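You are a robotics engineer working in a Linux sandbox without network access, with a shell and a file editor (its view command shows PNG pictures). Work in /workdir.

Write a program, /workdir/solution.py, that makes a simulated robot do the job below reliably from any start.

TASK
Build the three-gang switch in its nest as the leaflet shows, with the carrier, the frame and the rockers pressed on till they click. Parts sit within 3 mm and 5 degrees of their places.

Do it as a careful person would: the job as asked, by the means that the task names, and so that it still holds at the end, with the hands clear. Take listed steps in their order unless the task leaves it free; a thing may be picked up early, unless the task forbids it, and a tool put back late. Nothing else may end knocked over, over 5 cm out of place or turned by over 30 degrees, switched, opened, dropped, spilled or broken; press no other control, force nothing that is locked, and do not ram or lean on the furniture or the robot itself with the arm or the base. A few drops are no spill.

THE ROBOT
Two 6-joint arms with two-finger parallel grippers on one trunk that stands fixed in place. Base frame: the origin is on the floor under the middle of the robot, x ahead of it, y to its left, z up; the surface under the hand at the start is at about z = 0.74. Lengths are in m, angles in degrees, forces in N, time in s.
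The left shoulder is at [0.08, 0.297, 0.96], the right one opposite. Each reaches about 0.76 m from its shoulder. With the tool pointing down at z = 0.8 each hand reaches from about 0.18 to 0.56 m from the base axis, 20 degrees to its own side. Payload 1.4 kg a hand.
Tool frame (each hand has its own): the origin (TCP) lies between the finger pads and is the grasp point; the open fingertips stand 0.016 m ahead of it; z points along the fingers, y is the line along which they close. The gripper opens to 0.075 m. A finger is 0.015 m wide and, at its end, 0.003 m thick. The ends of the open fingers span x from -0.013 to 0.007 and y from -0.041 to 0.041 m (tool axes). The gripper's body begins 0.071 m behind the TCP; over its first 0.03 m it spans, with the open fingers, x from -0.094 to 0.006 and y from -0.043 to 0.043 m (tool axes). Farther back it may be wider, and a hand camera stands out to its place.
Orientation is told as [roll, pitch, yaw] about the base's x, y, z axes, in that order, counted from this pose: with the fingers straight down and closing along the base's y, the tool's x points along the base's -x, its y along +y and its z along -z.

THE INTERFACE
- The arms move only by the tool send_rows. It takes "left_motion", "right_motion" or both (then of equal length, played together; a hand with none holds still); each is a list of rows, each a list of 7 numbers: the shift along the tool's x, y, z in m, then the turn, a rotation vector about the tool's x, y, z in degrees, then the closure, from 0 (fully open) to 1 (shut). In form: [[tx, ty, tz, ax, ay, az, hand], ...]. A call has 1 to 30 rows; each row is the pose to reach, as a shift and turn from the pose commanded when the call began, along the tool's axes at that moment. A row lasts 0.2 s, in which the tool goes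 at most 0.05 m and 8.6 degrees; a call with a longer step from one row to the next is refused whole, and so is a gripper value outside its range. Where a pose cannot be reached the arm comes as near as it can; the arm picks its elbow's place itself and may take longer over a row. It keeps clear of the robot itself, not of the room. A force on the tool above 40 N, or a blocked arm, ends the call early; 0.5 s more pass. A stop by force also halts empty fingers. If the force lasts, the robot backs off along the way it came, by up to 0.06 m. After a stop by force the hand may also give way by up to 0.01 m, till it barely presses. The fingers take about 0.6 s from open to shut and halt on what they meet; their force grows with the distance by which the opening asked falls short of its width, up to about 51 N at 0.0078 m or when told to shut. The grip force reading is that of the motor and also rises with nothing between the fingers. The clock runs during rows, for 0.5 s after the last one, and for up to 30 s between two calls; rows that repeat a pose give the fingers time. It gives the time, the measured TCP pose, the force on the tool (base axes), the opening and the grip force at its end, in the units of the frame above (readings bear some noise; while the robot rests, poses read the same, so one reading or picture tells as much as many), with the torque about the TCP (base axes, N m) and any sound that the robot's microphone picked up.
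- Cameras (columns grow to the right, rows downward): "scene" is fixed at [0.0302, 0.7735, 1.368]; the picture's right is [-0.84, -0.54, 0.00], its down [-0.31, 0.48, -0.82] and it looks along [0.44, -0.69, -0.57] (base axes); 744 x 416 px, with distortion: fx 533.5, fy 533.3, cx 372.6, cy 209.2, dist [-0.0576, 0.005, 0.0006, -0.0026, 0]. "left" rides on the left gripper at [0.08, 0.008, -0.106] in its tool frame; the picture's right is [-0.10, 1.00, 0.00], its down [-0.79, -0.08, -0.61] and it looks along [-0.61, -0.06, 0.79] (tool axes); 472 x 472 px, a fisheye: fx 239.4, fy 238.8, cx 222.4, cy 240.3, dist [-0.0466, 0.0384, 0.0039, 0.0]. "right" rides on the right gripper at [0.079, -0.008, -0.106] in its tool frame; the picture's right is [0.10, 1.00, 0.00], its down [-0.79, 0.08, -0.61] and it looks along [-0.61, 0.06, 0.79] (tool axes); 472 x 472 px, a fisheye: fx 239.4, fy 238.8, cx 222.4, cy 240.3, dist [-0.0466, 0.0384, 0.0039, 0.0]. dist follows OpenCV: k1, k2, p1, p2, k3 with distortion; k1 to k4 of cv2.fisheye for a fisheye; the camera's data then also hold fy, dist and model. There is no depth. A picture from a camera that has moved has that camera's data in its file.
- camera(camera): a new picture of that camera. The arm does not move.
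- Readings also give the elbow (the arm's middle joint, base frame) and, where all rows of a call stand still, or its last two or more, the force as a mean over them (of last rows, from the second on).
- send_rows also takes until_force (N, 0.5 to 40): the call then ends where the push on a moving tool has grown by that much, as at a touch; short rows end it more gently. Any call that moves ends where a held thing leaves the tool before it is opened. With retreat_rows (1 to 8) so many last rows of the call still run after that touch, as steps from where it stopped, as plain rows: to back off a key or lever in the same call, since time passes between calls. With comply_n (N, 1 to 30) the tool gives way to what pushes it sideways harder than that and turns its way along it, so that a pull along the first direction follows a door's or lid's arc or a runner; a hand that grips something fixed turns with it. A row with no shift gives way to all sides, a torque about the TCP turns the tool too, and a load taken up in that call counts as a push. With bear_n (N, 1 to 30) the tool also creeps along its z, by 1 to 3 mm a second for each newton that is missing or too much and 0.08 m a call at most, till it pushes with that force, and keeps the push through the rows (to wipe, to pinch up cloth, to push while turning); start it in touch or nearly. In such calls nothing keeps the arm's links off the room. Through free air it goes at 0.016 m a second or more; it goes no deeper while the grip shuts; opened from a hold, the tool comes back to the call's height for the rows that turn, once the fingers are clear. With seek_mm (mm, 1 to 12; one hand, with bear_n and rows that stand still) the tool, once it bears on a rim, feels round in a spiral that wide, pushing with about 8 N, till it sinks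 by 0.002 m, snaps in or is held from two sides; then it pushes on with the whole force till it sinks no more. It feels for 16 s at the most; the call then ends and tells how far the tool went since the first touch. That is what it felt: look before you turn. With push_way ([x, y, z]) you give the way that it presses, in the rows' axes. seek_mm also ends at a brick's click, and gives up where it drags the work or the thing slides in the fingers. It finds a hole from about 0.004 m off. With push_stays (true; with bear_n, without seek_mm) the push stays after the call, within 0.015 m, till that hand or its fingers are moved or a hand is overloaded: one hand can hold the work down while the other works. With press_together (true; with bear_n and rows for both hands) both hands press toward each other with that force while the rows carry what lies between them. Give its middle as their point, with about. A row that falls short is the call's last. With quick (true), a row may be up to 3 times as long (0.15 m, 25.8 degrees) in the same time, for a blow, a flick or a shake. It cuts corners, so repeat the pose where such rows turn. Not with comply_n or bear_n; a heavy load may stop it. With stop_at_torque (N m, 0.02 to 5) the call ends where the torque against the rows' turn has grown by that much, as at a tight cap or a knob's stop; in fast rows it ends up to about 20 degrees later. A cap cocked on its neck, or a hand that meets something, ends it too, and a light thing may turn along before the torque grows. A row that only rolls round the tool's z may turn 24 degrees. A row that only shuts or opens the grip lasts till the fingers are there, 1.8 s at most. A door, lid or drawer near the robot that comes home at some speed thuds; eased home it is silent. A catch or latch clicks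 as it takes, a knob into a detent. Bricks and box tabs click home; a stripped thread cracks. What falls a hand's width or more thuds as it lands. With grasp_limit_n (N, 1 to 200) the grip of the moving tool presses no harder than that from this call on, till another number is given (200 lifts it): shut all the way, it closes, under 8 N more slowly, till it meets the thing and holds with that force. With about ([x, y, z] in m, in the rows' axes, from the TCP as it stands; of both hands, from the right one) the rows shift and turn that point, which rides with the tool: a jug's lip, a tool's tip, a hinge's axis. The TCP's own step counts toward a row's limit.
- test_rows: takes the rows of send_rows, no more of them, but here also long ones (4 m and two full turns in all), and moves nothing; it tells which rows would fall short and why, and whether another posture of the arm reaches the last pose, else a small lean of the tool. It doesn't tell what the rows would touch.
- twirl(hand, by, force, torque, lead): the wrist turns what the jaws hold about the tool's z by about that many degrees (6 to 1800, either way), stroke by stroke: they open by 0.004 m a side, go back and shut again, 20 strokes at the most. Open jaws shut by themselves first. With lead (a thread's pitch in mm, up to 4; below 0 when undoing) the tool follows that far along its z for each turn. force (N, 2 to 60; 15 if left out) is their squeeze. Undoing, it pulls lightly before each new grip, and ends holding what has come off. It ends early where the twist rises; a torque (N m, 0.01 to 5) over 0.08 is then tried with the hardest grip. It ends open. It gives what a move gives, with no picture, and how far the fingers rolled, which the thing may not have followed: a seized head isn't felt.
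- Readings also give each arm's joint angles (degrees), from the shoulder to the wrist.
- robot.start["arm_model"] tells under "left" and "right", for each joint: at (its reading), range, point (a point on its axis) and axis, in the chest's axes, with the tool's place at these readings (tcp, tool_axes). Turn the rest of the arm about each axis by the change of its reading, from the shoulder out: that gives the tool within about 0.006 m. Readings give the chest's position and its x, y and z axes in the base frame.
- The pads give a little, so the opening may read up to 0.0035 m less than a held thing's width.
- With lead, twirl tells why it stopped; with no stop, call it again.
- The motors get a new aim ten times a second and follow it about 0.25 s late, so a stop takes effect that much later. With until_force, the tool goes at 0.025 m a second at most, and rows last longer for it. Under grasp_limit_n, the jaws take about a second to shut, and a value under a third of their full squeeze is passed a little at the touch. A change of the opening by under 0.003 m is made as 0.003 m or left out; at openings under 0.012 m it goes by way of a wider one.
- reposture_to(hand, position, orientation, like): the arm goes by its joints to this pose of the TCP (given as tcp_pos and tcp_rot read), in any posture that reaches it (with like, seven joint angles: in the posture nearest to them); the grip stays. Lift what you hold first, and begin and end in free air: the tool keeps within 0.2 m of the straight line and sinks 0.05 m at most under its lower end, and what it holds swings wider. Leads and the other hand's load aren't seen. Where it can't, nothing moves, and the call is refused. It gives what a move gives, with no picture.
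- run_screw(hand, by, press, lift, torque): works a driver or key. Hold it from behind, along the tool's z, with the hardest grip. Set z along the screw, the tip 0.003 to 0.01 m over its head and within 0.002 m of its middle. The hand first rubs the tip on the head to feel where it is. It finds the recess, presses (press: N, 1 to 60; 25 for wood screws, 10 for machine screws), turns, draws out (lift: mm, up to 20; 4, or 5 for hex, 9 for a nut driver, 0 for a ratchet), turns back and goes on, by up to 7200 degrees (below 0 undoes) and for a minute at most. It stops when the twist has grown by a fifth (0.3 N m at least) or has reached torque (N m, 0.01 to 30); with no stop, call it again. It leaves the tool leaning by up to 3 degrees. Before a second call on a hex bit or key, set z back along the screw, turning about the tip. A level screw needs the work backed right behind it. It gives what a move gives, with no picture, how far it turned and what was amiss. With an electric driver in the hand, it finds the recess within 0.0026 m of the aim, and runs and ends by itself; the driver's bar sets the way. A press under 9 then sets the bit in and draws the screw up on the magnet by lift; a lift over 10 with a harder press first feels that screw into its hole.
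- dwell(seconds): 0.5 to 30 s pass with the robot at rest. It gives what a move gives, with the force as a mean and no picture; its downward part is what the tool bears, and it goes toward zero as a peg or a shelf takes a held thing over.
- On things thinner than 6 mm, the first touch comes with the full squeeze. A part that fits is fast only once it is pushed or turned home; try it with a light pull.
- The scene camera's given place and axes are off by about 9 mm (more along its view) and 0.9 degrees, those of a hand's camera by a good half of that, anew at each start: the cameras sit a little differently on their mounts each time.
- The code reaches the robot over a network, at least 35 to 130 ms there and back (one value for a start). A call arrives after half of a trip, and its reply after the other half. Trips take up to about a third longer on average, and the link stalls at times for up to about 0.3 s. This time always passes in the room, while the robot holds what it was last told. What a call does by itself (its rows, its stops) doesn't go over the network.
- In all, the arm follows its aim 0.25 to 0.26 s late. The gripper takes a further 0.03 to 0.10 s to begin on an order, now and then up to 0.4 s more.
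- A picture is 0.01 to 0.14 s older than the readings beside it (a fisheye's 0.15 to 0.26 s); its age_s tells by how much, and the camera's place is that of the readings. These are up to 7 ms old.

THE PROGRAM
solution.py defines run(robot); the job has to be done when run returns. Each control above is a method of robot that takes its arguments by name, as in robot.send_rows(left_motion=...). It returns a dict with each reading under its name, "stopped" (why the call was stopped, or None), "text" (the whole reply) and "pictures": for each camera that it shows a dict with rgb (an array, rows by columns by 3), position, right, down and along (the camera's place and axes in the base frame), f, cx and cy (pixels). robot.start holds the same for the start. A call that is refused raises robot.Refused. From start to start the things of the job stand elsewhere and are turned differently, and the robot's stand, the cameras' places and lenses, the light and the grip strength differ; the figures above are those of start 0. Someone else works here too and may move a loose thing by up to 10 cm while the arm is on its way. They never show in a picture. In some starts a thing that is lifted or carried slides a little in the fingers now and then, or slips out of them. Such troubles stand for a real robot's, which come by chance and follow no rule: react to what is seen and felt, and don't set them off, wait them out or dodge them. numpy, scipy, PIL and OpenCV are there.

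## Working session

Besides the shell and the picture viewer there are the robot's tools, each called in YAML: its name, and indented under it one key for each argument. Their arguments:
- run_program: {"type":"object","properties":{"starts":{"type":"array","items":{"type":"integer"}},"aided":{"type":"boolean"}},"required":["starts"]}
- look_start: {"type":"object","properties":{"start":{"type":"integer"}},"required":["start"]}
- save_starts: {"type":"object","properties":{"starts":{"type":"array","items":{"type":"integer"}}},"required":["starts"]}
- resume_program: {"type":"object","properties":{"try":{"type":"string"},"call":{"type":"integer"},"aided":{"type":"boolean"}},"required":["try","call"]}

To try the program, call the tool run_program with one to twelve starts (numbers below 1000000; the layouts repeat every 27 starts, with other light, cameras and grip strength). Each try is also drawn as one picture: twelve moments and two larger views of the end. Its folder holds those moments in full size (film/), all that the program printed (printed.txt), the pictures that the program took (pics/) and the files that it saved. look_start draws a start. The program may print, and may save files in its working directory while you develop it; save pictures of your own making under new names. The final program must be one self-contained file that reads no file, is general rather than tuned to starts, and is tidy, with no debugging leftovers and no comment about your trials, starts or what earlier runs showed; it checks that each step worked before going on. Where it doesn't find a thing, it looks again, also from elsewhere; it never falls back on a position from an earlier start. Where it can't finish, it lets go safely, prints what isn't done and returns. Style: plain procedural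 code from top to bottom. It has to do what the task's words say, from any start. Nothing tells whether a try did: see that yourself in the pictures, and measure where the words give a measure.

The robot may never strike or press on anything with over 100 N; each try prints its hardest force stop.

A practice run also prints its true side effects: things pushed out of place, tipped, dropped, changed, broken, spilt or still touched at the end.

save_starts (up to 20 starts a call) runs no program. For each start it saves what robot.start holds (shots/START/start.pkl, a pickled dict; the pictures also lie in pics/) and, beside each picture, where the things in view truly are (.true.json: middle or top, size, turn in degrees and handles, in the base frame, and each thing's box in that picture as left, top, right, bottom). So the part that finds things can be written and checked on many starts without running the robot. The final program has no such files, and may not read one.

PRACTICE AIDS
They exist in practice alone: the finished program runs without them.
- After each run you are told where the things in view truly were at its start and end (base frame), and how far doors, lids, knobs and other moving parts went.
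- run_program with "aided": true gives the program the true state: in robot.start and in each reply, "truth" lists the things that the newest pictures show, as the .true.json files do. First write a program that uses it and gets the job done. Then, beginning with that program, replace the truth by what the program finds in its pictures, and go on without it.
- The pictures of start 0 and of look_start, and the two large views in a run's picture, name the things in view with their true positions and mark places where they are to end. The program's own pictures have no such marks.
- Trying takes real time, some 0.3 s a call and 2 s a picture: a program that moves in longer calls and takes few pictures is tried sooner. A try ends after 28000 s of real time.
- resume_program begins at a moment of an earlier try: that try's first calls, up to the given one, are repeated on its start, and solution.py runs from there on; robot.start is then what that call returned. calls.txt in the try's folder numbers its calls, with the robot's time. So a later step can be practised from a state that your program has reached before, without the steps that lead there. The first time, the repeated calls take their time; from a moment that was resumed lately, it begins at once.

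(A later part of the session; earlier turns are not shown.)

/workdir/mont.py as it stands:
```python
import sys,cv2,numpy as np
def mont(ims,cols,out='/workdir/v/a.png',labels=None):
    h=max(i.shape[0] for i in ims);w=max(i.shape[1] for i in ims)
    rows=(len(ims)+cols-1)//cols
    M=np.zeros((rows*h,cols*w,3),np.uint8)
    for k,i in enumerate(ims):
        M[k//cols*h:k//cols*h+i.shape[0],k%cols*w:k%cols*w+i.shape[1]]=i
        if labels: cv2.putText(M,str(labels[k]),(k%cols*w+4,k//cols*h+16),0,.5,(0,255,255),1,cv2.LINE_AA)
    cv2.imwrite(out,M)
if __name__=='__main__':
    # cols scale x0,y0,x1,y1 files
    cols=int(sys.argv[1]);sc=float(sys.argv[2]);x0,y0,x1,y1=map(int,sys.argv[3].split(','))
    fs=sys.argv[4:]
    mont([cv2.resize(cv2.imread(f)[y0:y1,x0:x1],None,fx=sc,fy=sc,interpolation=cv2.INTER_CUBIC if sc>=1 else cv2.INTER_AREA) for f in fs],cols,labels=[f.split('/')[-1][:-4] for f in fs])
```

```bash
cd /workdir; sed -n 1,290p lib4.py
```

```text
from lib3 import *

# ---------------------------------------------------------------- pushing with soft joints

STIFFNESS = np.array([80, 80, 80, 10, 10, 10.0])
NONE, DOWNWARD = np.zeros(3), np.array([0, 0, -1.0])


def pushing(hand, T, force, at, shake):
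    """The motor pose with which the tool, truly at T, presses with this force at that point."""
    q = inverse(hand, motor_pose(hand, T))[0]
    back = inv(forward(hand, q))
    torques = [(apply(forward(hand, q + step) @ back, at) - at) @ force / 1e-5 for step in np.eye(6) * 1e-5]
    return forward(hand, q - S.droop[hand] + torques / STIFFNESS + STICKING * shake)


def stroke(hand, stages, shake=0.6):
    """Go through stages, each the rows that it takes, a tool pose, a force and the point where that acts."""
    rows = []
    for (_, A, force_a, at_a), (count, B, force_b, at_b) in zip(stages, stages[1:]):
        for share in np.arange(1, count + 1) / count:
            rows.append(pushing(hand, blend(A, B, share), force_a + share * (force_b - force_a), at_a + share * (at_b - at_a),
                                shake * (-1) ** len(rows)))
    return play(hand, rows)


def rise(hand, height):
    """Straight up from where the tool is."""
    T = where(hand)
    return play(hand, [motor_pose(hand, drawn_in(hand, shift(z=z) @ T)) for z in height * np.array([0, 0.1, 0.25, 0.45, 0.7, 1])])


def use(hand):
    """Get the other arm out of the way."""
    if S.working not in (hand, None):
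        park(S.working, OPEN)
    S.working = hand


# ---------------------------------------------------------------- taking and laying down

def hand_for(at):
    return "left" if at[1] + 0.08 * SIDE.get(S.working, 0) > 0 else "right"


def look_at(hand, at, distance, aside=0, least_tilt=0):
    """A picture of a place from nearby, as steep as the arm's reach allows and, if it can, from aside."""
    use(hand)
    out = at - arm_base(hand)
    for share, tilt in itertools.product((1, 0.5, 0), range(least_tilt, 60, 4)):
        T = lifted(viewpoint(hand, at, np.degrees(np.arctan2(out[1], out[0])) + share * aside, tilt, distance, 12), SAFE - 0.012)
        if reachable(hand, T):
            break
    travel(hand, T, OPEN)
    return look(hand)


def note_neighbours(pic, part, moved):
    """Place the things around a part anew from the picture in which it seemed to have moved by so much."""
    for other in without(S.loose + S.fixtures, part):
        if norm((other.pose - part.pose)[:2, 3]) < 0.06 + norm(size_of(other.kind) + size_of(part.kind)) / 2:
            T, score = max((refit(pic, other.kind, shift(*share * moved[:2]) @ other.pose, off=0.012) for share in (0, 1)),
                           key=lambda found: found[1])
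            if score > 0.62 and (other.kind != part.kind or norm((T - part.pose)[:2, 3]) > 0.012):
                other.pose = T


def still_there(hand, part):
    """Look at a loose part from nearby, twice if it may have toppled, and note how it lies now."""
    at, distance = centre_of(part.kind, part.pose), 0.155 + norm(size_of(part.kind)) / 2
    pics = [look_at(hand, at, distance)]
    found = recognise(pics, part.kind, at, 0.02, True)
    if found.score < 0.62 or not part.upright:
        pics.append(look_at(hand, at, distance - 0.02, 50 * SIDE[hand] * np.sign(at[1] * SIDE[hand] - 0.3), 25))
        found = recognise(pics, part.kind, at, 0.02, False, rest_of(part))
    note("close", part.kind, "%.2f" % found.score, r1(at[:2], 3), "up %.1f" % found.pose[2, 2], r1(centre_of(part.kind, found.pose) - at, 3), part=(part.kind, found.pose))
    if found.score < 0.52:
        return False
    part.pose, part.upright = found.pose, found.upright
    note_neighbours(pics[0], part, centre_of(part.kind, part.pose) - at)
    return True


def between_pads(held, grip):
    """The pose nearest to held that the pads allow: the grip's, but slid and turned in their plane."""
    slid = held @ grip
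    x, _, z = apply(slid, TIP)
    return shift(x, 0, z) @ turn("y", np.degrees(np.arctan2(slid[0, 2], slid[2, 2]))) @ shift(*-TIP) @ inv(grip)


def fit_held(pic, kind, held, spread, reaches=(2, 1.5, 1, 1, 0.7, 0.7)):
    """Fit the part in the hand; spread counts about and along level axes at the fingertips."""
    down = pic["pose"][2, :3] @ S.mount[pic["hand"]][:3, :3].T * -1
    frame = shift(*TIP) @ turn("y", np.degrees(np.arctan2(down[0], down[2])))
    views = [(pic, S.mount[pic["hand"]], MODELS[kind], covered_in(pic))]
    held, edges = fit_edges(views, frame, spread, reaches, inv(frame) @ held)
    return (edges + shape_score(pic, kind, pic["pose"] @ inv(S.mount[pic["hand"]]) @ held)) / 2, held


def best_fit(fits):
    return max(fits, key=lambda fit: fit[0])


def roomy_gap(tool, gaps, things):
    """The first of the openings that leaves the hand room at this pose, else the one that leaves most."""
    gaps = np.minimum(gaps, OPEN)
    tools = np.tile(tool, (len(gaps), 1, 1))
    return gaps[np.argmax(np.minimum(np.minimum(clearance(tools, gaps, things), headroom(tools, gaps)), 2.5 * MM))]


def note_grip(hand, kind, expected, reach):
    """Fit the part between the shut fingers while it still stands on its support."""
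    pic, along = look(hand), where(hand)[:3, :3].T @ np.cross(where(hand)[:3, 1], DOWNWARD)
    _, held = best_fit(fit_held(pic, kind, shift(*along * slide * MM) @ expected, (0.25, 0.3, 0.25, 1.5, 0.5, 0.5))
                       for slide in range(-reach, reach + 1, 3))
    note("shut %.2f" % _, tw(held @ inv(expected)), part=(kind, where(hand) @ held))
    S.held = SimpleNamespace(kind=kind, pose=held, width=width(hand), corners=corners(HULLS[kind]).reshape(-1, 3),
                             taken_from=where(hand) @ held)
    S.held.edges = cross_edges(pic, held)


def hover(hand, part, tool, gap):
    """Bring the hand over a loose part, with the tool's pose given in the part's frame, and find the part from there."""
    use(hand)
    for _ in range(2):
        if not travel(hand, shift(z=0.026) @ part.pose @ tool, gap, ease=True):
            return False
        pic, before = look(hand), part.pose
        T, score = refit(pic, part.kind, before, height_doubt=0.5)
        if score < 0.65:
            T, score = max((T, score), refit(pic, part.kind, before, off=0.022), key=lambda found: found[1])
        note("pre %.2f" % score, tw(inv(part.pose) @ T), part=(part.kind, T))
        if score < 0.5:
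            return False
        part.pose, part.upright = T, False
        if norm((T - before)[:3, 3]) < 0.012:
            break
    return True


def drag(plan):
    """Hook the shut fingertips into a part, or shut them around it, and pull it over the mat."""
    hand, part, slide = plan.hand, plan.part, plan.place @ inv(plan.part.pose)
    level = part.pose[2, 3]
    if not hover(hand, part, plan.path[0], min(plan.gap + 0.008, OPEN)):
        return
    tool = part.pose @ plan.path[0]
    at, above_it = apply(tool, LOWER_TIP), shift(z=0.012) @ tool
    if settle(hand, above_it, (2 * MM, 2 * MM, 4 * MM), plan.gap, plan.gap, np.zeros(3)):
        if plan.gap:
            settle(hand, tool, 2 * MM, plan.gap, plan.gap, np.zeros(3))
            play(hand, [S.command[hand]] * 3, 0)
        else:
            stroke(hand, [(0, above_it, NONE, at), (6, tool, DOWNWARD, at)])
        note("caught %.1f" % (width(hand) / MM), r1((where(hand) - tool)[:3, 3] / MM))
        stroke(hand, [(4, T, DOWNWARD, apply(T, LOWER_TIP)) for T in part.pose @ plan.path])
        play(hand, [S.command[hand]] * 3, plan.gap)
        note("dragged", r1((where(hand) - tool)[:3, 3] / MM), force_of(hand))
        part.pose = slide @ part.pose
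    part.pose[2, 3] = level
    rise(hand, 0.04)


def reachable_skew(plan, gap):
    """The skew nearest to the planned one at which the hand has reach and room for the part as it lies now, or None."""
    for more in (0, 3, -3, 6, -6, 9, -9, 12, -12):
        tool = skewed(plan.part, plan.skew + more) @ grips_of(plan.part.kind).poses[plan.grip]
        if reachable(plan.hand, tool, 4 * MM) and (not more or clearance(tool[None], gap, obstacles(plan.part))[0] > 0):
            return plan.skew + more
    return None


def take(plan):
    """Grip a loose part and lift it. Returns whether it is in the hand."""
    hand, part, kind = plan.hand, plan.part, plan.part.kind
    grip, wide = grips_of(kind).poses[plan.grip], grips_of(kind).widths[plan.grip]
    gap = roomy_gap(skewed(part, plan.skew) @ grip, opening(wide, plan.skew) + np.arange(12, -1, -3) * MM, obstacles(part))
    if plan.way == "off":
        use(hand)
        travel(hand, shift(z=0.026) @ skewed(part, plan.skew) @ grip, gap, ease=True)
    elif not hover(hand, part, inv(part.pose) @ skewed(part, plan.skew) @ grip, gap):
        return False
    skew = reachable_skew(plan, gap)
    note("skew", skew) if skew != plan.skew else None
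    if skew is None:
        return False
    goal, tight = skewed(part, skew) @ grip, np.clip((gap - wide) / 6, 0.7 * MM, 2.5 * MM)
    lead, narrow = np.zeros(3), gap if plan.way == "off" else min(gap, max(opening(wide, skew) - 4 * MM, wide + 7 * MM))
    if (settle(hand, shift(z=0.018) @ goal, (tight, tight, 4 * MM), gap, gap, lead)
            and settle(hand, goal, 1.4 * MM, gap, narrow, lead)):
        before = where(hand)
        play(hand, [S.command[hand]] * 3, 0)
        jump = (where(hand) - before)[:3, 3]
        note("off", r1((before - goal)[:3, 3] / MM), "jump", r1(jump / MM), "w %.1f" % ((width(hand) - wide) / MM))
        if width(hand) > 2 * MM if plan.way == "off" else -3.8 * MM < width(hand) - wide < (0.03 if skew else 1.5 * MM):
            now = shift(*jump[:2] / 2, max(jump[2], 0) / 2) @ skewed(part, skew)
            note_grip(hand, kind, between_pads(inv(where(hand)) @ now, grip), 12 if abs(skew) > 6 else 3)
            S.loose = without(S.loose, part)
            rise(hand, 0.035)
            return holding(hand)
        play(hand, [S.command[hand]], gap)
    rise(hand, 0.04)
    return False


def holding(hand):
    """Whether the part is still between the fingers."""
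    if S.held and width(hand) < S.held.width - 2.5 * MM:
        note("DROPPED", S.held.kind, r1(where(hand)[:3, 3], 3))
        S.held = None
    return S.held is not None


def cross_edges(pic, held):
    """The share of the held part's edges that run from finger to finger and show where they should."""
    model = MODELS[S.held.kind]
    model = picked(model, np.abs(model.ways @ held[1, :3]) > 0.9)
    _, _, _, weights, worth = match_edges(pic, inv(S.mount[pic["hand"]]) @ held, model, 0.8, covered_in(pic))
    return weights.sum() / (worth.sum() + 1e-9)


def follow_large(pic):
    """A large part shows its whole pose in every picture."""
    kind, sight = S.held.kind, centre_of(S.held.kind, S.held.pose) - S.mount[pic["hand"]][:3, 3]
    guesses = [shift(*sight * share) @ shift(*TIP) @ turn("y", pitch) @ shift(*-TIP) @ S.held.pose
               for share, pitch in itertools.product((-0.025, 0, 0.025), (-8, -4, 0, 4, 8))]
    _, held = best_fit(fit_held(pic, kind, T, (2, 2, 2, 3, 3, 3), (4, 3, 2, 1.5, 1, 1, 0.7, 0.7)) for T in guesses)
    note("held %.2f" % _, tw(inv(S.held.pose) @ held))
    S.held.pose = held


def follow(pic):
    """Follow the held part if it has slid or turned between the pads."""
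    if S.held.kind in LARGE:
        return follow_large(pic)
    kind, now = S.held.kind, cross_edges(pic, S.held.pose)
    moved = [shift(*TIP) @ shift(z=slide * MM) @ turn("y", pitch) @ shift(*-TIP) @ S.held.pose
             for slide, pitch in itertools.product((-3, 0, 3, 6), (-8, 0, 8))]
    _, held = best_fit(fit_held(pic, kind, T, (0.2, 4, 0.2, 0.7, 0.4, 1.5)) for T in moved)
    slid = now < 0.5 * S.held.edges and cross_edges(pic, held) > now + 0.25
    note("held %.2f %.2f %.2f" % (S.held.edges, now, cross_edges(pic, held)), tw(inv(shift(*TIP)) @ held @ inv(S.held.pose) @ shift(*TIP)), "SLID" * bool(slid))
    if slid:
        S.held.pose, S.held.edges = held, cross_edges(pic, held)


def let_go(hand, tool):
    """Open the fingers, as far as there is room with the tool at this pose, and rise."""
    play(hand, [reading(hand)] * 2)
    play(hand, [S.command[hand]] * 3, roomy_gap(tool, S.held.width + np.array([20, 16, 13, 11, 9, 7.5, 6]) * MM, obstacles()))
    S.held = None
    rise(hand, 0.035)


def lay_down(hand, T):
    """Put the held part on the table at T or, if the hand does not get there, where it came from."""
    for T in (T, S.held.taken_from):
        if travel(hand, shift(z=0.012) @ T @ inv(S.held.pose), ease=True) or not holding(hand):
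            break
    if not holding(hand):
        return
    follow(look(hand))
    kind, tool, at = S.held.kind, T @ inv(S.held.pose), centre_of(S.held.kind, T)
    stroke(hand, [(0, shift(z=0.012) @ tool, NONE, at), (8, tool, NONE, at), (6, shift(z=-2 * MM) @ tool, DOWNWARD, at)])
    miss = where(hand) @ S.held.pose - T
    note("laid", tw(inv(T) @ where(hand) @ S.held.pose))
    let_go(hand, tool)
    S.loose.insert(0, SimpleNamespace(kind=kind, pose=shift(*miss[:2, 3]) @ T, upright=False))


# ---------------------------------------------------------------- putting parts on their seats

def placed(model, T):
    return SimpleNamespace(**dict(vars(model), points=model.points + T[:3, 3], boxes=model.boxes + T[:3, 3]))


def nest_model():
    return joined([EMPTY_NEST] + [placed(MODELS[kind], seat_of(kind, number)) for kind, number in S.built])


def nest_seen(pic, kind=None, T=None):
    """The nest's pose as this picture shows it, perhaps with a part at T in the way. Notes in the picture whether it does."""
    covered = covered_in(pic).astype(np.uint8)
    for box in corners(HULLS[kind] + [[-1.5 * MM], [1.5 * MM]]) if kind else ():
        fill(covered, pic, inv(pic["pose"]) @ T, box)
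    nest, score = fit_nest(pic, inv(pic["pose"]) @ S.nest, nest_model(), 12, covered > 0)
    note("nest %.2f" % score, nest=pic["pose"] @ nest)
    pic["shows_nest"] = score > 0.4
    return pic["pose"] @ nest if pic["shows_nest"] else S.nest
```

```bash
cd /workdir; sed -n 291,600p lib4.py; cat lib5.py
```

```text
def seat_seen(pic, seat):
    """The seat's true pose as this picture shows it."""
    return nest_seen(pic, S.held.kind, where(pic["hand"]) @ S.held.pose) @ seat


def miss_of(hand, seat):
    """The held part's pose in the frame of its seat."""
    miss = inv(seat) @ where(hand) @ S.held.pose
    note("miss", tw(miss), part=(S.held.kind, seat @ miss))
    return miss


def feel_in(hand, seat, landed):
    """Bear on the rim with the held part, circle and rock it till its chamfers take it in, and sink it."""
    fit, grip = FITS[S.held.kind], inv(S.held.pose)
    length, depth, height = np.array(fit["lead"]) * MM
    rim = seat @ shift(z=(fit["depth"] - 1) * MM + height)
    # A peg leads with its low edge, a cap trails it.
    rock_x, rock_y = np.minimum(np.degrees(0.8 * MM / np.array([depth, length])), 3) * (-1 if "press" in fit else 1)
    push = 3 if S.held.kind in LARGE else 2.2

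    def stage(rows, z, down, x=0.0, y=0.0):
        T = rim @ turn("y", rock_y * x) @ turn("x", -rock_x * y) @ shift(z=z * MM - height)
        return rows, T @ grip, seat[:3, :3] @ [push * x, push * y, -down], rim[:3, 3]

    stages = [stage(0, 0, 4)] if landed else [stage(0, 5, 0), stage(4, 0, 0), stage(3, 0, 4)]
    if not landed:
        move(hand, stages[0][1])
    for k in range(18):
        share = min(1, (k + 1) / 4, (18 - k) / 8)
        stages.append(stage(1, 0, 4, share * np.cos(k * np.pi / 3), share * np.sin(k * np.pi / 3)))
    return stroke(hand, stages + [stage(4, 1 - fit["depth"], 4)])


def raise_along_sight(hand, height):
    """Take the held part to be higher than was thought, at a place that looks the same to the camera."""
    sight = (centre_of(S.held.kind, S.held.pose) - S.mount[hand][:3, 3]) * [1, 0, 1]
    S.held.pose = shift(*sight * height / min(where(hand)[2, :3] @ sight, -0.5 * norm(sight))) @ S.held.pose
    note("anchored %.1f" % (height / MM))


def work_in(hand, seat, lead):
    """Land the held part on its rim and work it in, mending the aim by sight. Returns whether it is in.

    lead is how far beside the seat the landing is aimed; it is improved in place.
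    """
    kind, anchored, last = S.held.kind, False, None
    depth, pic = FITS[kind]["depth"] * MM, look(hand)
    follow(pic)
    aim = seat_seen(pic, seat) @ shift(*lead)
    for step in range(4):
        smooth = feel_in(hand, aim, step > 0)
        if not holding(hand):
            break
        pic = look(hand)
        seen = seat_seen(pic, seat)
        miss = miss_of(hand, seen)
        off, sunk = norm(miss[:2, 3]), depth - miss[2, 3]
        if kind in LARGE:
            follow_large(pic)
            now = miss_of(hand, seen)
            is_in = norm(now[:2, 3]) + 0.05 * abs(now[1, 0]) < (1.3 + 0.15 * step) * MM and now[2, 3] < depth
        else:
            is_in = (off < 3.5 * MM and sunk > (0.36 if step and not anchored else 0.5) * depth
                     or off < 7 * MM and sunk > 6.5 * MM and "press" not in FITS[kind])
        if is_in:
            return True
        if not smooth or sunk < -5 * MM or off > 8 * MM:
            lead -= miss[:2, 3] * min(0.5, 2.5 * MM / off)
            break
        if step and off > 2.5 * MM and norm((miss - last)[:2, 3]) < 0.4 * off:
            lead -= 0.7 * miss[:2, 3]
            break
        # The rim's height is known, which tells how far off along the line of sight the part was judged.
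        too_low = sunk - np.interp(off, (1.2 * MM, 3 * MM), (0.6 * MM, -0.3 * MM))
        if not anchored and kind not in LARGE and off < 5 * MM and (too_low < -MM or step and abs(too_low) > 0.8 * MM):
            raise_along_sight(hand, np.clip(0.85 * too_low, -3 * MM, 3 * MM))
            anchored = True
        aim, last = aim @ shift(*-miss[:2, 3]) @ turn("z", -yaw_of(miss) * (kind in LARGE)), miss
    return False


def put_on(hand, seat):
    """Work the held part onto its seat, given in the nest's frame. Returns whether it is on."""
    lead = np.zeros(2)
    for _ in range(4):
        tool = S.nest @ seat @ inv(S.held.pose)
        if not reachable(hand, tool, 0):
            break
        there = travel(hand, shift(z=FITS[S.held.kind]["depth"] * MM + 0.013) @ tool, ease=True)
        if there and holding(hand) and work_in(hand, seat, lead):
            return True
        rise(hand, 0.015)
        if not holding(hand):
            break
    return False


def bear_down(hand, T, at, most):
    """Come down on a point and press it ever harder, till something clicks."""
    clicks, stages = S.clicks, [(0, shift(z=0.005) @ T, NONE, at), (4, T, NONE, at), (3, T, 4 * DOWNWARD, at)]
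    move(hand, stages[0][1])
    stroke(hand, stages)
    for push in range(8, most + 1, 4):
        stages.append((4, T, push * DOWNWARD, at))
        done = stroke(hand, stages[-2:], 0.4)
        note("press", push, force_of(hand), tw(inv(T) @ where(hand)), sound())
        if not done:
            return
        if S.clicks > clicks:
            break
    stroke(hand, [stages[-1], (6, T, NONE, at)], 0)


def press_home(kind, number, force):
    """Press a part that lies on its seat with the fingertips."""
    top = seat_of(kind, number) @ shift(z=size_of(kind)[2] + 2 * MM)
    options = [(float(strain(hand, S.nest @ T)) + tilt / 15, hand, T) for hand, flip, tilt in itertools.product(HANDS, FLIPS, range(6, 48, 3))
               for T in [top @ flip @ aimed((0, 0, 0), 0, tilt) @ shift(*-LOWER_TIP)]]
    _, hand, T = min(options, key=lambda option: option[0])
    use(hand)
    travel(hand, shift(z=0.015) @ S.nest @ T, FITS[kind].get("press", 2) * MM, ease=True)
    nest = nest_seen(look(hand), kind, S.nest @ seat_of(kind, number))
    bear_down(hand, nest @ T, (nest @ top)[:3, 3], force)
    rise(hand, 0.035)


@functools.cache
def skin_of(kind):
    """Points on the part's faces, away from their edges."""
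    points = []
    for (low, high), axis, side in itertools.product(MODELS[kind].boxes, range(3), (-1, 1)):
        middle, half = (low + high) / 2, (high - low) / 2
        steps = [np.linspace(-1, 1, 1 + int(size / (1.5 * MM))) * max(size - 1.5 * MM, 0) for size in half]
        steps[axis] = [side * (half[axis] + 0.1 * MM)]
        points += list(middle + np.array(list(itertools.product(*steps))))
    return np.array(points)[::1 + len(points) // 1500]


def among_assembly(kind, T):
    """The part's model with all that may hide it when it is at T in the nest's frame."""
    boxes = [apply(inv(T) @ P, corners(boxes)) for P, boxes in assembly(np.eye(4))]
    boxes = [np.stack([points.min(1), points.max(1)], 1) for points in boxes]
    return SimpleNamespace(**dict(vars(MODELS[kind]), boxes=np.vstack([MODELS[kind].boxes] + boxes)))


def registered(pic, kind=None, T=None):
    """The picture with its pose taken from the nest's edges, perhaps with a part at T in the way."""
    seen = nest_seen(pic, kind, T)
    return dict(pic, pose=S.nest @ inv(seen) @ pic["pose"])


def nest_views(hand, kind=None, T=None):
    """Close pictures of the whole nest from two sides."""
    use(hand)
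    pics = []
    for heading in (0, -80):
        for tilt in range(20, 50, 3):
            goal = lifted(viewpoint(hand, S.nest[:3, 3], heading * SIDE[hand], tilt, 0.18, 11), SAFE - 0.012)
            if reachable(hand, goal):
                break
        travel(hand, goal, OPEN)
        pics.append(registered(look(hand), kind, T))
    return pics


def height_in(pics, kind, seat):
    """How high the part stands over its seat in these pictures; endless if it is not there."""
    fits = []
    for T in (shift(z=height * MM) @ seat for height in range(-1, 12, 2)):
        views = [(pic, pic["pose"], among_assembly(kind, T), covered_in(pic)) for pic in pics]
        fits.append(fit_edges(views, S.nest @ T, (0.7, 0.7, 0.7, 0.3, 0.3, 1), (1.5, 1, 1, 0.7, 0.7))[::-1])
    edges, T = best_fit(fits)
    boxes = among_assembly(kind, inv(S.nest) @ T).boxes
    red, blue, _ = chroma(np.vstack([colours_at(pic, T, skin_of(kind), boxes) for pic in pics]))
    warm = np.sum(red - blue > 0.35) / (len(red) + 1)
    note("after", r1([fit[0] for fit in fits], 2), "warm %.2f" % warm, tw(inv(S.nest @ seat) @ T))
    return (inv(S.nest @ seat) @ T)[2, 3] if edges > 0.52 and (warm > 0.35 or kind in ("carrier", "toggle", "rocker")) else np.inf


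def height_over_seat(kind, number):
    """Look at the seat from three sides to tell how high the part stands over it. Also returns the nest's views."""
    seat = seat_of(kind, number)
    near = registered(look(S.working), kind, S.nest @ seat)
    views = nest_views(S.working, kind, S.nest @ seat)
    return height_in([pic for pic in [near] + views if pic["shows_nest"]] or views, kind, seat), views


# ---------------------------------------------------------------- parts astray on the nest

def depths(eye, ways, T, boxes):
    """How far along each ray the nearest of the boxes at the pose T lies; endless if none does."""
    eye, ways = apply(inv(T), eye), (ways @ T[:3, :3] + 1e-10)[:, None]
    a, b = (boxes[:, 0] - eye) / ways, (boxes[:, 1] - eye) / ways
    enters, leaves = np.minimum(a, b).max(2), np.maximum(a, b).min(2)
    return np.where(enters < leaves, enters, np.inf).min(1)


def changes(pic, before):
    """A cut-out of the nest with its rays, the assembly's depth along them, and what differs from an earlier picture."""
    patch = patch_around(pic, S.nest[:3, 3], 0.125, 280)
    u, v = np.meshgrid(*[(np.arange(patch.count) - (patch.count - 1) / 2) / patch.focal] * 2)
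    eye, ways = patch.view[:3, 3], np.dstack([u, v, np.ones_like(u)]).reshape(-1, 3) @ patch.view[:3, :3].T
    far = np.min([depths(eye, ways, T, boxes) for T, boxes in assembly(S.nest)] + [(TABLE - eye[2]) / np.minimum(ways[:, 2], -0.1)], 0)
    pixels = project(before, apply(inv(before["pose"]), eye + ways * far[:, None])).reshape(*u.shape, 2)
    old, new = (np.dstack(chroma(rgb)) for rgb in (cv2.remap(balanced(before), np.float32(pixels), None, cv2.INTER_LINEAR), patch.rgb))
    # Shadows darken a little, so darkening has to be strong to count.
    more = np.maximum((new - cv2.dilate(old, np.ones((3, 3)))) / [0.1, 0.1, 0.22], (cv2.erode(old, np.ones((3, 3))) - new) / [0.1, 0.1, 0.5])
    patch.valid &= in_view(before, pixels) & ~lookup(covered_in(before), pixels)
    for other in S.loose + S.fixtures:
        patch.valid &= shadow(patch, other.pose, HULLS[other.kind] + [[-4 * MM], [4 * MM]]) < 0.5
    solid_there = np.maximum(not_mat(patch.rgb), above(-new[..., 2], 0.6, 0.1))
    patch.changed = cv2.medianBlur(np.float32(above(more.max(2), 1, 0.3) * solid_there * patch.valid), 3)
    patch.eye, patch.ways, patch.far = eye, ways, far
    return patch


def support_gap(points):
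    """How far each point is from the table and the assembly."""
    return np.min([points[:, 2] - TABLE] + [distances(T, boxes, points) for T, boxes in assembly(S.nest)], 0)


def most_changed(patches, radius):
    """The point on the nest around which most has changed in all cut-outs."""
    points = apply(S.nest, np.mgrid[-90:91:3, -60:61:3, -21:46:3].reshape(3, -1).T * MM)
    points = points[support_gap(points) < radius]
    amount = np.ones(len(points))
    for patch in patches:
        sight = apply(inv(patch.view), points)
        pixels = sight[:, :2] / sight[:, 2:] * patch.focal + (patch.count - 1) / 2
        amount *= 0.1 + lookup(cv2.GaussianBlur(patch.changed, (0, 0), radius / 2 / 0.0009), pixels)
    return points[amount.argmax()]


def agreement(kind, T, samples):
    """How well the part at T, as far as the assembly does not hide it, covers just what has changed."""
    both, either = 0, 0.1 * sum(len(changed) for *_, changed in samples) / 4
    for eye, ways, far, changed in samples:
        shows = depths(eye, ways, T, MODELS[kind].boxes) < far
        both, either = both + 2 * changed[shows].sum(), either + changed.sum() + shows.sum()
    return both / either


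def astray(kind):
    """The part that has come to lie on the nest since that was last seen in order, with a score for how sure that is."""
    pics, radius = nest_views(S.in_order[0]["hand"]), norm(size_of(kind)) / 2
    patches = [changes(pic, before) for pic, before in zip(pics, S.in_order)]
    at, samples, dice = most_changed(patches, radius), [], np.random.default_rng(0)
    for patch in patches:
        aside = norm(np.cross(patch.ways, at - patch.eye), axis=1) / norm(patch.ways, axis=1)
        near = np.nonzero(patch.valid.ravel() & (aside < 1.2 * radius + 0.005))[0]
        near = dice.permutation(near)[:1200]
        samples.append((patch.eye, patch.ways[near], patch.far[near], patch.changed.ravel()[near]))
    if sum(changed.mean() for *_, changed in samples) < 0.08:
        return SimpleNamespace(score=0)
    tries = [shift(*at) @ turn("z", yaw) @ pose(rest[:3, :3]) @ shift(*-middle_of(kind))
             for rest in rests_of(kind) for yaw in yaw_of(S.nest) + np.arange(0, 180 if abs(rest[2, 2]) > 0.99 else 360, 22.5)]
    tries = [(agreement(kind, T, samples), T) for T in tries]
    for keep, count, reach in ((40, 20, 0.004), (20, 50, 0.0025), (8, 120, 0.0012), (4, 150, 0.0006)):
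        tries = sorted(tries, key=lambda found: -found[0])[:keep]
        for k, _ in itertools.product(range(len(tries)), range(count)):
            centre = shift(*centre_of(kind, tries[k][1]))
            T = centre @ twist(dice.normal(size=6) * reach / np.repeat([radius, 1.5], 3)) @ inv(centre) @ tries[k][1]
            tries[k] = best_fit([tries[k], (agreement(kind, T, samples), T)])
    fits = []
    for _, T in tries:
        level = shift(*centre_of(kind, T))
        views = [(pic, pic["pose"], among_assembly(kind, inv(S.nest) @ T), covered_in(pic)) for pic in pics]
        T, edges = fit_edges(views, level, (4, 4, 4, 1, 1, 1), (2, 1.5, 1, 1, 0.7), inv(level) @ T)
        fits.append((agreement(kind, T, samples) + 0.3 * edges, T))
    score, T = best_fit(fits)
    score *= support_gap(apply(T, skin_of(kind))).min() < 0.006
    note("FOUND", kind, r1([fit[0] for fit in fits], 2), r1(apply(inv(S.nest), centre_of(kind, T)) / MM), "up %.2f" % T[2, 2], part=(kind, T))
    return SimpleNamespace(kind=kind, pose=T, score=score)
from lib4 import *

# ---------------------------------------------------------------- the job


def search():
    """Look over the whole table again, each time from other places."""
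    pics, S.searches = [], S.searches + 1
    for hand in HANDS:
        use(hand)
        pics += overview(hand, (0, 0.045, -0.045)[S.searches % 3] * SIDE[hand])
    survey(pics)
    note("SURVEY", [(kind, missing(kind, S.loose + S.fixtures)) for kind in COUNTS if missing(kind, S.loose + S.fixtures)])


def next_plan(kind, number):
    """A plan for a part of this kind that the hand which is to take it has just seen."""
    for part in [part for part in S.loose if part.kind == kind]:
        hand = hand_for(part.pose[:3, 3])
        for _ in HANDS:
            if not still_there(hand, part):
                S.loose = without(S.loose, part)
                return NO_PLAN
            plan = plan_for(part, number)
            if np.isinf(plan.cost) or plan.hand == hand:
                break
            hand = plan.hand
        if np.isfinite(plan.cost):
            return plan
    return NO_PLAN


def set_aside(hand):
    """Lay the held part on a free place, or else where it came from."""
    cost, place = place_for(S.held, np.eye(4), [(hand, inv(S.held.pose), S.held.width)])
    lay_down(hand, place if np.isfinite(cost) else S.held.taken_from)


def note_failure(plan):
    S.failed.append((plan.hand, plan.part.kind, grips_of(plan.part.kind).poses[plan.grip]))


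def recover(kind, number):
    """Find a lost part on the table or on the nest, and bring it from there back to the mat."""
    part, S.losses = astray(kind), S.losses + 1
    if part.score < (0.55, 0.8, np.inf)[S.losses % 3]:
        search()
    if missing(kind, S.loose) and part.score > 0.55:
        plan = staging_plan(part, number, "off")
        note("PLAN", kind, number, show_plan(plan))
        if np.isinf(plan.cost):
            return
        if take(plan):
            lay_down(plan.hand, plan.place)
        else:
            note_failure(plan)


def make_fast(kind, number, clicks):
    """Check a part that has left the hand on its seat, and press it home if it needs that. Returns whether it is home."""
    for force in (32, 44, 0) if "press" in FITS[kind] else (8, 0):
        height, views = height_over_seat(kind, number)
        note("RESULT", kind, number, "%.1f" % (height / MM), S.clicks - clicks)
        if "press" not in FITS[kind]:
            home = height < 2 * MM
        elif S.clicks > clicks:
            home = height < 0.9 * MM or np.isinf(height) or not force
        else:
            home = height < 0.6 * MM and not force
        if home:
            S.in_order = views
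        if home or not force or np.isinf(height):
            return home
        press_home(kind, number, force)


def build_in(kind, number):
    """Bring a part of this kind onto its seat. Returns whether it sits there."""
    S.failed, S.detours, S.losses = [], 0, 0
    for _ in range(14):
        for _ in range(3):
            if missing(kind, S.loose):
                recover(kind, number)
        plan, clicks = next_plan(kind, number), S.clicks
        note("PLAN", kind, number, show_plan(plan))
        if np.isinf(plan.cost):
            continue
        S.detours += plan.way != "seat"
        if plan.way == "drag":
            drag(plan)
        elif not take(plan):
            note_failure(plan)
        elif plan.way == "mat":
            lay_down(plan.hand, plan.place)
        else:
            checkpoint(f"held {kind}{number}")
            if put_on(plan.hand, plan.seat):
                let_go(plan.hand, S.nest @ plan.seat @ inv(S.held.pose))
            if holding(plan.hand):
                set_aside(plan.hand)
            elif make_fast(kind, number, clicks):
                return True
            note_failure(plan)
    return False


def press_again():
    """If a catch was heard to let go, press the parts that click till it has taken again."""
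    catches = [(kind, number) for kind, number in S.built if "press" in FITS[kind]]
    for kind, number in reversed(catches):
        if S.clicks < len(catches) and (kind != "carrier" or len(catches) == 1):
            press_home(kind, number, 32)


def build():
    for kind in FITS:
        for number in (0, 2, 1)[:COUNTS[kind]]:
            if (kind, number) not in S.built:
                if not build_in(kind, number):
                    return
                S.built.append((kind, number))
                press_again()
                checkpoint(f"done {kind}{number}")


def run(robot):
    start_up(robot)
    pics = get_ready()
    if pics:
        survey(pics, untouched=True)
        pics.clear()
        S.in_order = nest_views(HANDS[0])
        checkpoint("ready")
        build()
    for hand in HANDS:
        park(hand, OPEN)
    left = [f"{kind} {number + 1}" for kind in FITS for number in range(COUNTS[kind]) if (kind, number) not in S.built]
    print("Not built in: " + ", ".join(left) if left else "The switch is built.")
```

```bash
cd /workdir; cat dv.py; cat full_dev.py; grep -n "LOST\|PLAN lamp\|rests\|close lamp\|off \[" runs/056_start306/notes.txt | tail -50 | cut -c1-200
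```

```text
"""development harness: call counting, picture log, notes, checkpoints"""
import builtins,pickle,sys,copy,numpy as np
import lib0
from lib0 import S,untwist
TRUTH=[None];LOG=[];CHECK={};N=[0];QUIET=[False];NOTES=[]
def r1(v,k=1): return np.round(np.asarray(v,float),k).tolist()
def tw(T):
    v=untwist(T);return '[%.1f %.1f %.1f|%.1f %.1f %.1f]'%(*(v[3:]*1000),*np.degrees(v[:3]))
def note(*a,**k):
    s=' '.join(str(x) for x in a)
    if LOG: LOG[-1].update(k);LOG[-1].setdefault('notes',[]).append(s)
    if s:
        NOTES.append('%d/%d %s'%(N[0],len(LOG)-1,s))
        if not QUIET[0]: print(' ',len(LOG)-1,s)
def sound(): return ' '.join(l for l in S.reply['text'].split('\n') if 'sound' in l.lower() or 'hear' in l.lower() or 'click' in l.lower())+(' STOP '+str(S.reply['stopped']) if S.reply['stopped'] else '')
def force_of(h): return r1(S.reply[h+'_ft_force'],0)
def show_plan(p):
    import lib3 as L
    if not np.isfinite(p.cost): return 'NONE'
    if p.way=='drag': return '%.1f %s DRAG tilt %.0f %s -> %s %.0f'%(p.cost,p.hand[0],L.tilt_of(p.path[0]),r1(L.tilt_of(p.path),0),r1(p.place[:2,3],3),L.yaw_of(p.place))
    G=L.grips_of(p.part.kind).poses[p.grip]
    return '%.1f %s sk%d way %.0f tilt %.0f tip %s %s'%(p.cost,p.hand[0],p.skew,L.yaw_of(G@L.pose(L.DOWN)),L.tilt_of(G),r1(L.apply(G,L.TIP)*1000),'' if p.way=='seat' else '-> %s %.0f up %.1f'%(r1(p.place[:2,3],2),L.yaw_of(p.place),p.place[2,2]))
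for f in(note,tw,r1,sound,force_of,show_plan): setattr(builtins,f.__name__,f)
class Counted:
    def __init__(s,robot): s.r=robot;s.start=robot.start;s.Refused=robot.Refused
    def __getattr__(s,name):
        def call(**k):
            out=getattr(s.r,name)(**k);N[0]+=1
            if name=='camera': TRUTH[0]=out.get('truth')
            if name=='send_rows':
                x=[l for l in out['text'].split('\n') if any(w in l.lower() for w in('sound','hear','click','short','reach','stopped','left the','slip'))]
                if x: note('REPLY',' '.join(x)[:260])
                if out['stopped']:
                    h=[a for a in k if a.endswith('_motion')][0][:-7];T=lib0.reading(h,out)
                    note('AT',r1(T[:3,3],3),'force',out[h+'_ft_force'],'spare %.1f'%(lib0.inverse(h,T)[1]*1000),'rows',len(k[h+'_motion']),sys._getframe(2).f_code.co_name)
            return out
        return call
_prepare=lib0.prepare
def logged(pic,hand,gap):
    p=_prepare(pic,hand,gap);f=sys._getframe(2)
    LOG.append(dict({a:b for a,b in p.items() if a not in('dx','dy')},truth=TRUTH[0],tag=f.f_code.co_name,built=list(S.built),call=N[0]));return p
def state():
    d={k:v for k,v in vars(S).items() if k not in('robot','survey','places','room')}
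    d['in_order']=[{a:b for a,b in p.items() if a not in('dx','dy','balanced','covered')} for p in d.get('in_order',[])]
    d['reply']={k:v for k,v in S.reply.items() if k!='pictures'};return copy.deepcopy(d)
def checkpoint(name):
    CHECK[name]=(N[0],state());NOTES.append('== %s call %d t %.0f'%(name,N[0],S.reply['time_s']))
    if not QUIET[0]: print(NOTES[-1])
builtins.checkpoint=checkpoint
RESTS=[]
def begin(robot):
    lib0.prepare=logged;return Counted(robot)
def resume(robot,d,name=None):
    D=pickle.load(open(f'/workdir/runs/{d}/log.pkl','rb'));S.robot=begin(robot)
    if name is None:
        vars(S).update(dict(loose=[],built=[],fixtures=[],failed=[],droop=dict(left=np.zeros(6),right=np.zeros(6)),held=None,working=None,clicks=0,upset=set(),rests=dict(left=30,right=30)),**D['state']);S.reply=D.get('reply') or D['start'];N[0]=70
    else: N[0],st=D['check'][name];vars(S).update({'detours':0,'searches':0,**st})
    if 'room' in D: S.places,S.room=D['room']
def dump():
    pickle.dump(dict(log=LOG,rests=RESTS,state=state(),check=CHECK,room=(getattr(S,'places',None),getattr(S,'room',None))),open('log.pkl','wb'));open('notes.txt','w').write('\n'.join(NOTES)+'\n')
def load(d):
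    import glob
    D=pickle.load(open(glob.glob(f'/workdir/runs/{d}*/log.pkl')[0],'rb'));vars(S).update(dict(loose=[],built=[],fixtures=[],failed=[],droop=dict(left=np.zeros(6),right=np.zeros(6)),held=None,working=None,clicks=0,upset=set(),rests=dict(left=30,right=30)),**D['state']);load.D=D;S.detours=0
    if 'room' in D: S.places,S.room=D['room']
    return D['log']
def prep(l): return dict(_prepare(l,l['hand'],l['gap']))
def bgr(p): return np.ascontiguousarray(p['rgb'][...,::-1])
import sys;sys.path.insert(0,'/workdir')
import dv,lib5
def run(robot):
  try:
    dv.QUIET[0]=True
    lib5.run(dv.begin(robot))
  finally: dv.dump()
461:539/189 rests [0.62, 0.63, 0.82, 0.59]
462:539/189 close lamp 0.78 [0.619, 0.265] up 0.0 [0.004, -0.001, 0.0]
463:539/189 PLAN lamp 0 17.3 l sk-15 way -0 tilt -114 tip [-2.0, 0.0, 15.0] -> [0.35, 0.21] -45 up 0.0
465:546/192 rests [0.34, 0.36, 0.39, 0.36]
466:546/192 close lamp 0.35 [0.623, 0.264] up 0.0 [0.012, 0.025, -0.0]
467:546/192 PLAN lamp 0 NONE
504:584/210 rests [0.52, 0.64, 0.79, 0.5]
505:584/210 close lamp 0.75 [0.634, 0.2] up 0.0 [0.002, -0.0, 0.0]
506:584/210 PLAN lamp 0 15.0 l sk36 way 180 tilt -36 tip [-4.0, 0.0, 6.0] -> [0.4, 0.1] 45 up 1.0
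510:591/211 off [-0.4, 0.5, -0.7] jump [0.1, 0.3, 0.0] w 5.6
514:604/215 rests [0.78, 0.76, 0.48, 0.72]
515:604/215 close lamp 0.74 [0.404, 0.099] up 1.0 [0.003, -0.007, -0.001]
516:604/215 PLAN lamp 0 2.8 l sk0 way 0 tilt 12 tip [4.0, 0.0, 10.5] 
520:613/216 off [0.6, 0.1, 0.2] jump [-0.1, -0.3, 0.1] w 2.7
521:619/218 rests [0.79, 0.77, 0.47, 0.74]
522:619/218 close lamp 0.75 [0.406, 0.092] up 1.0 [-0.001, -0.001, 0.0]
523:619/218 PLAN lamp 0 3.0 l sk0 way 180 tilt 9 tip [-4.0, 0.0, 10.5] 
525:626/219 off [-0.0, 0.9, 0.3] jump [0.4, -0.5, 0.1] w 2.7
526:632/221 rests [0.79, 0.76, 0.45, 0.74]
527:632/221 close lamp 0.75 [0.405, 0.092] up 1.0 [0.001, 0.002, 0.0]
528:632/221 PLAN lamp 0 4.1 l sk0 way 0 tilt 30 tip [6.0, 0.0, 12.0] 
530:639/222 off [-0.1, 0.4, -0.3] jump [0.2, -0.4, 0.2] w 2.7
531:645/224 rests [0.79, 0.77, 0.45, 0.74]
532:645/224 close lamp 0.75 [0.405, 0.094] up 1.0 [0.0, 0.002, 0.001]
533:645/224 PLAN lamp 0 4.3 l sk0 way 0 tilt 12 tip [4.0, 0.0, 10.5] 
539:655/225 off [0.3, 0.6, 0.9] jump [0.6, -0.4, -0.0] w 2.7
540:661/227 rests [0.78, 0.75, 0.46, 0.73]
541:661/227 close lamp 0.74 [0.403, 0.096] up 1.0 [-0.0, -0.0, 0.0]
542:661/227 PLAN lamp 0 4.5 l sk0 way 180 tilt 9 tip [-4.0, 0.0, 10.5] 
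544:668/228 off [0.1, 0.3, 0.3] jump [1.9, -1.1, 0.4] w 2.7
545:674/230 rests [0.78, 0.75, 0.44, 0.73]
546:674/230 close lamp 0.74 [0.401, 0.097] up 1.0 [0.003, 0.0, 0.0]
547:674/230 PLAN lamp 0 5.6 l sk0 way 0 tilt 30 tip [6.0, 0.0, 12.0] 
551:682/231 off [-0.0, -0.3, -0.3] jump [0.5, -0.2, -0.0] w 2.7
552:688/233 rests [0.79, 0.76, 0.49, 0.74]
553:688/233 close lamp 0.75 [0.403, 0.098] up 1.0 [0.0, 0.0, 0.001]
554:688/233 PLAN lamp 0 5.8 l sk0 way 180 tilt 27 tip [-6.0, 0.0, 12.0] 
559:697/234 off [1.3, -0.0, -0.2] jump [-0.3, 0.0, 0.1] w 2.9
560:703/236 rests [0.79, 0.75, 0.47, 0.74]
561:703/236 close lamp 0.75 [0.4, 0.099] up 1.0 [0.001, -0.001, 0.0]
562:703/236 PLAN lamp 0 5.8 l sk0 way 0 tilt 12 tip [4.0, 0.0, 10.5] 
564:710/237 off [0.1, -0.1, -0.8] jump [-0.1, -0.1, 0.1] w 2.7
565:716/239 rests [0.78, 0.76, 0.45, 0.73]
566:716/239 close lamp 0.74 [0.401, 0.099] up 1.0 [-0.001, -0.001, -0.0]
567:716/239 PLAN lamp 0 5.9 l sk0 way 0 tilt -6 tip [-6.0, 0.0, 13.5] 
571:725/240 off [0.3, 0.1, -1.0] jump [0.0, -0.4, 0.2] w 2.9
572:731/242 rests [0.8, 0.78, 0.48, 0.74]
573:731/242 close lamp 0.76 [0.399, 0.1] up 1.0 [0.0, -0.0, -0.0]
574:731/242 PLAN lamp 0 6.0 l sk0 way 180 tilt 9 tip [-4.0, 0.0, 10.5] 
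576:737/243 off [0.2, 0.2, 0.4] jump [1.7, -1.2, 0.3] w 2.7
```

```bash
cd /workdir; grep -n "" runs/056_start309/notes.txt | grep -v " nest " | head -60 | cut -c1-200; ls runs/056_start309 | head -30
```

```text
1:11/2 mount 0.84 [-1.6 -0.8 -2.0|0.4 0.3 0.5]
10:51/20 mount 0.90 [4.6 -3.3 3.6|0.5 0.1 0.3]
19:82/35 offer holder [0.61, -0.29] 0.88 1.22
20:82/35 offer holder [0.482, -0.438] 0.18 0.34
21:82/35 offer holder [0.598, -0.408] 0.09 0.24
22:82/35 offer holder [0.648, -0.178] 0.01 0.17
23:82/35 offer carrier [0.368, 0.0] 0.94 1.34
24:82/35 offer carrier [0.374, -0.26] 0.03 0.07
25:82/35 offer carrier [0.614, -0.04] 0.00 0.05
26:82/35 offer carrier [0.422, -0.082] 0.00 0.01
27:82/35 offer carrier [0.314, 0.082] 0.14 0.33
28:82/35 offer frame [0.344, -0.216] 0.86 1.17
29:82/35 offer frame [0.254, -0.28] 0.00 0.03
30:82/35 offer frame [0.424, -0.14] 0.00 0.02
31:82/35 offer rest [0.482, -0.438] 0.89 1.19
32:82/35 offer rest [0.592, -0.44] 0.03 0.12
33:82/35 offer rest [0.378, -0.402] 0.00 0.05
34:82/35 offer rocker [0.614, -0.04] 0.75 1.13
35:82/35 offer rocker [0.394, -0.282] 0.86 1.22
36:82/35 offer rocker [0.514, -0.202] 0.87 1.24
37:82/35 offer rocker [0.804, 0.15] 0.57 0.57
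38:82/35 offer rocker [0.358, -0.304] 0.82 1.17
39:82/35 offer rocker [0.596, -0.002] 0.78 1.13
40:82/35 offer rocker [0.432, -0.264] 0.85 1.22
41:82/35 offer bar [0.446, 0.096] 0.69 1.00
42:82/35 offer bar [0.57, 0.1] 0.31 0.41
43:82/35 offer bar [0.45, -0.004] 0.14 0.20
44:82/35 offer bar [0.592, 0.162] 0.02 0.09
45:82/35 offer bar [0.5, 0.074] 0.34 0.55
46:82/35 offer toggle [0.696, -0.252] 0.65 0.91
47:82/35 offer toggle [0.548, -0.53] 0.78 1.06
48:82/35 offer toggle [0.518, -0.37] 0.82 1.08
49:82/35 offer toggle [0.596, 0.09] 0.30 0.46
50:82/35 offer toggle [0.54, 0.036] 0.22 0.31
51:82/35 offer toggle [0.596, -0.046] 0.39 0.44
52:82/35 offer toggle [0.378, -0.028] 0.47 0.55
53:82/35 offer contact [0.594, 0.09] 0.81 1.11
54:82/35 offer contact [0.54, 0.036] 0.85 1.09
55:82/35 offer contact [0.48, 0.294] 0.77 0.96
56:82/35 offer contact [0.608, 0.102] 0.78 1.02
57:82/35 offer contact [0.638, -0.252] 0.36 0.38
58:82/35 offer contact [0.576, 0.092] 0.81 1.11
59:82/35 offer contact [0.64, -0.234] 0.48 0.48
60:82/35 offer terminal [0.564, 0.102] 0.90 1.24
61:82/35 offer terminal [0.448, -0.004] 0.80 1.16
62:82/35 offer terminal [0.592, 0.164] 0.86 1.16
63:82/35 offer terminal [0.576, 0.11] 0.88 1.24
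64:82/35 offer terminal [0.552, 0.094] 0.90 1.24
65:82/35 offer terminal [0.45, -0.018] 0.80 1.17
66:82/35 offer terminal [0.352, -0.18] 0.42 0.42
67:82/35 offer lamp [0.494, 0.02] 0.77 1.03
68:82/35 offer lamp [0.504, 0.03] 0.77 1.03
69:82/35 offer lamp [0.482, 0.012] 0.70 0.91
72:== ready call 86 t 163
73:88/38 close bar 0.86 [0.448, 0.094] up 1.0 [0.003, 0.001, -0.0]
74:91/39 close bar 0.87 [0.45, 0.095] up 1.0 [0.004, 0.003, 0.001]
75:91/39 PLAN bar 0 3.7 r sk0 way 180 tilt 27 tip [-2.7, 0.0, 12.0] 
76:94/40 pre 0.87 [-2.3 2.2 1.3|-0.1 0.3 0.5]
77:97/40 settle 1 [0.0, -0.4, -2.3] spare 14.0 t 201
78:98/40 settle 2 [0.1, -0.3, 1.8] spare 14.2 t 205
calls.txt
film
film.png
log.pkl
notes.txt
pics
printed.txt
solution.py
```

```bash
cd /workdir; sed -n 79,150p runs/056_start309/notes.txt | grep -v " nest \| offer " | cut -c1-200; cat sh.py; cat t51.py
```

```text
99/40 settle 2 [0.1, -0.2, 2.0] spare 14.1 t 206
100/40 settle 3 [-0.2, -1.2, -3.7] spare 14.0 t 211
101/40 settle 4 [-1.0, -1.3, -2.0] spare 13.8 t 215
102/40 settle 5 [-0.1, 0.6, 0.6] spare 13.4 t 219
103/40 settle 5 [-0.2, 0.6, 0.5] spare 13.5 t 220
104/40 off [-0.2, 0.6, 0.5] jump [-0.0, -0.2, -0.1] w -1.2
105/41 shut 0.73 [0.2 0.2 -1.1|0.1 -0.1 0.1]
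108/41 LOST bar
142/57 SURVEY [('bar', 1)]
from dv import *
from lib4 import *
from mont import mont
def draw(im,l,m,T,box,sc,col):
    T=inv(l['pose'])@T;eye=inv(T)[:3,3]
    pts=outline(m,eye)[0][~hidden(m.points,eye,m.boxes)]
    for u,v in project(l,apply(T,pts)): cv2.circle(im,(int(((u-box[0]+.5)*sc-.5)*8),int(((v-box[2]+.5)*sc-.5)*8)),5,col,-1,cv2.LINE_AA,3)
def zoom(l,box,sc,over=True):
    x0,x1,y0,y1=box
    im=cv2.resize(bgr(l)[y0:y1,x0:x1],None,fx=sc,fy=sc,interpolation=cv2.INTER_CUBIC if sc>1 else cv2.INTER_AREA);im=(255*(im/255.)**.75).astype(np.uint8)
    if over and 'nest' in l: S.built=l['built'];draw(im,l,nest_model(),l['nest'],box,sc,(255,255,0))
    if over and 'part' in l: draw(im,l,MODELS[l['part'][0]],l['part'][1],box,sc,(255,0,255))
    return im
if __name__=='__main__':
    # run idx [box] [cols] [overlay] [width]
    a=sys.argv[1:]+[None]*4;L=load(a[0]);idx=eval(a[1]);box=eval(a[2]) if a[2] and a[2]!='-' else (120,330,120,320);cols=int(a[3] or 4)
    mont([zoom(L[k],box,int(a[5] or 1600)/cols/(box[1]-box[0]),a[4]!='0') for k in idx],cols,labels=[f"{k} {L[k]['tag']}" for k in idx])
from dv import *
from lib4 import *
L=load(sys.argv[1]);last=None
for i,l in enumerate(L):
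    for t in l['truth'] or []:
        c=np.array(t['centre'])
        if sys.argv[2] in t['name'] and norm(c[:2]-np.array(eval(sys.argv[3])))<.13:
            s=(r1(c,3),round(t['tilt']),round(t.get('yaw',t.get('turn',0))))
            if s!=last: print(i,l.get('call'),t['name'],s)
            last=s
print(t)
```

```bash
cd /workdir; sed -n 150,260p runs/056_start309/notes.txt | grep -v " nest \| offer [^b]" | cut -c1-200 | head -40; python t51.py 056_start309 bar "(0.45,0.09)" | cut -c1-300; python sh.py 056_start309 "[60,61]" "(100,372,60,332)" 2 1 1200
```

```text
176/73 offer bar [0.404, 0.038] 0.65 0.83
176/73 offer bar [0.298, -0.256] 0.55 0.65
176/73 offer bar [0.448, 0.0] 0.37 0.44
176/73 offer bar [0.568, 0.1] 0.19 0.27
176/73 offer bar [0.59, 0.164] 0.00 0.09
176/73 SURVEY []
180/75 rests [0.36, 0.55, 0.35]
180/75 close bar 0.51 [0.391, 0.04] up 0.0 [0.006, 0.008, 0.0]
180/75 PLAN bar 0 NONE
214/91 offer bar [0.402, 0.038] 0.61 0.78
214/91 offer bar [0.446, 0.0] 0.20 0.28
214/91 offer bar [0.568, 0.102] 0.31 0.40
214/91 offer bar [0.59, 0.164] 0.02 0.11
214/91 offer bar [0.304, -0.268] 0.49 0.49
214/91 SURVEY [('bar', 1)]
0 5 common bar ([0.446, 0.107, 0.749], 0, -9)
41 105 common bar ([0.446, 0.108, 0.749], 0, -9)
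42 111 common bar ([0.389, 0.051, 0.758], 68, -20)
{'name': 'white rocker', 'centre': [0.519, -0.185, 0.746], 'size': [0.029, 0.044, 0.012], 'yaw': -88.0, 'tilt': 0, 'foot_top_z': [0.74, 0.752]}
```

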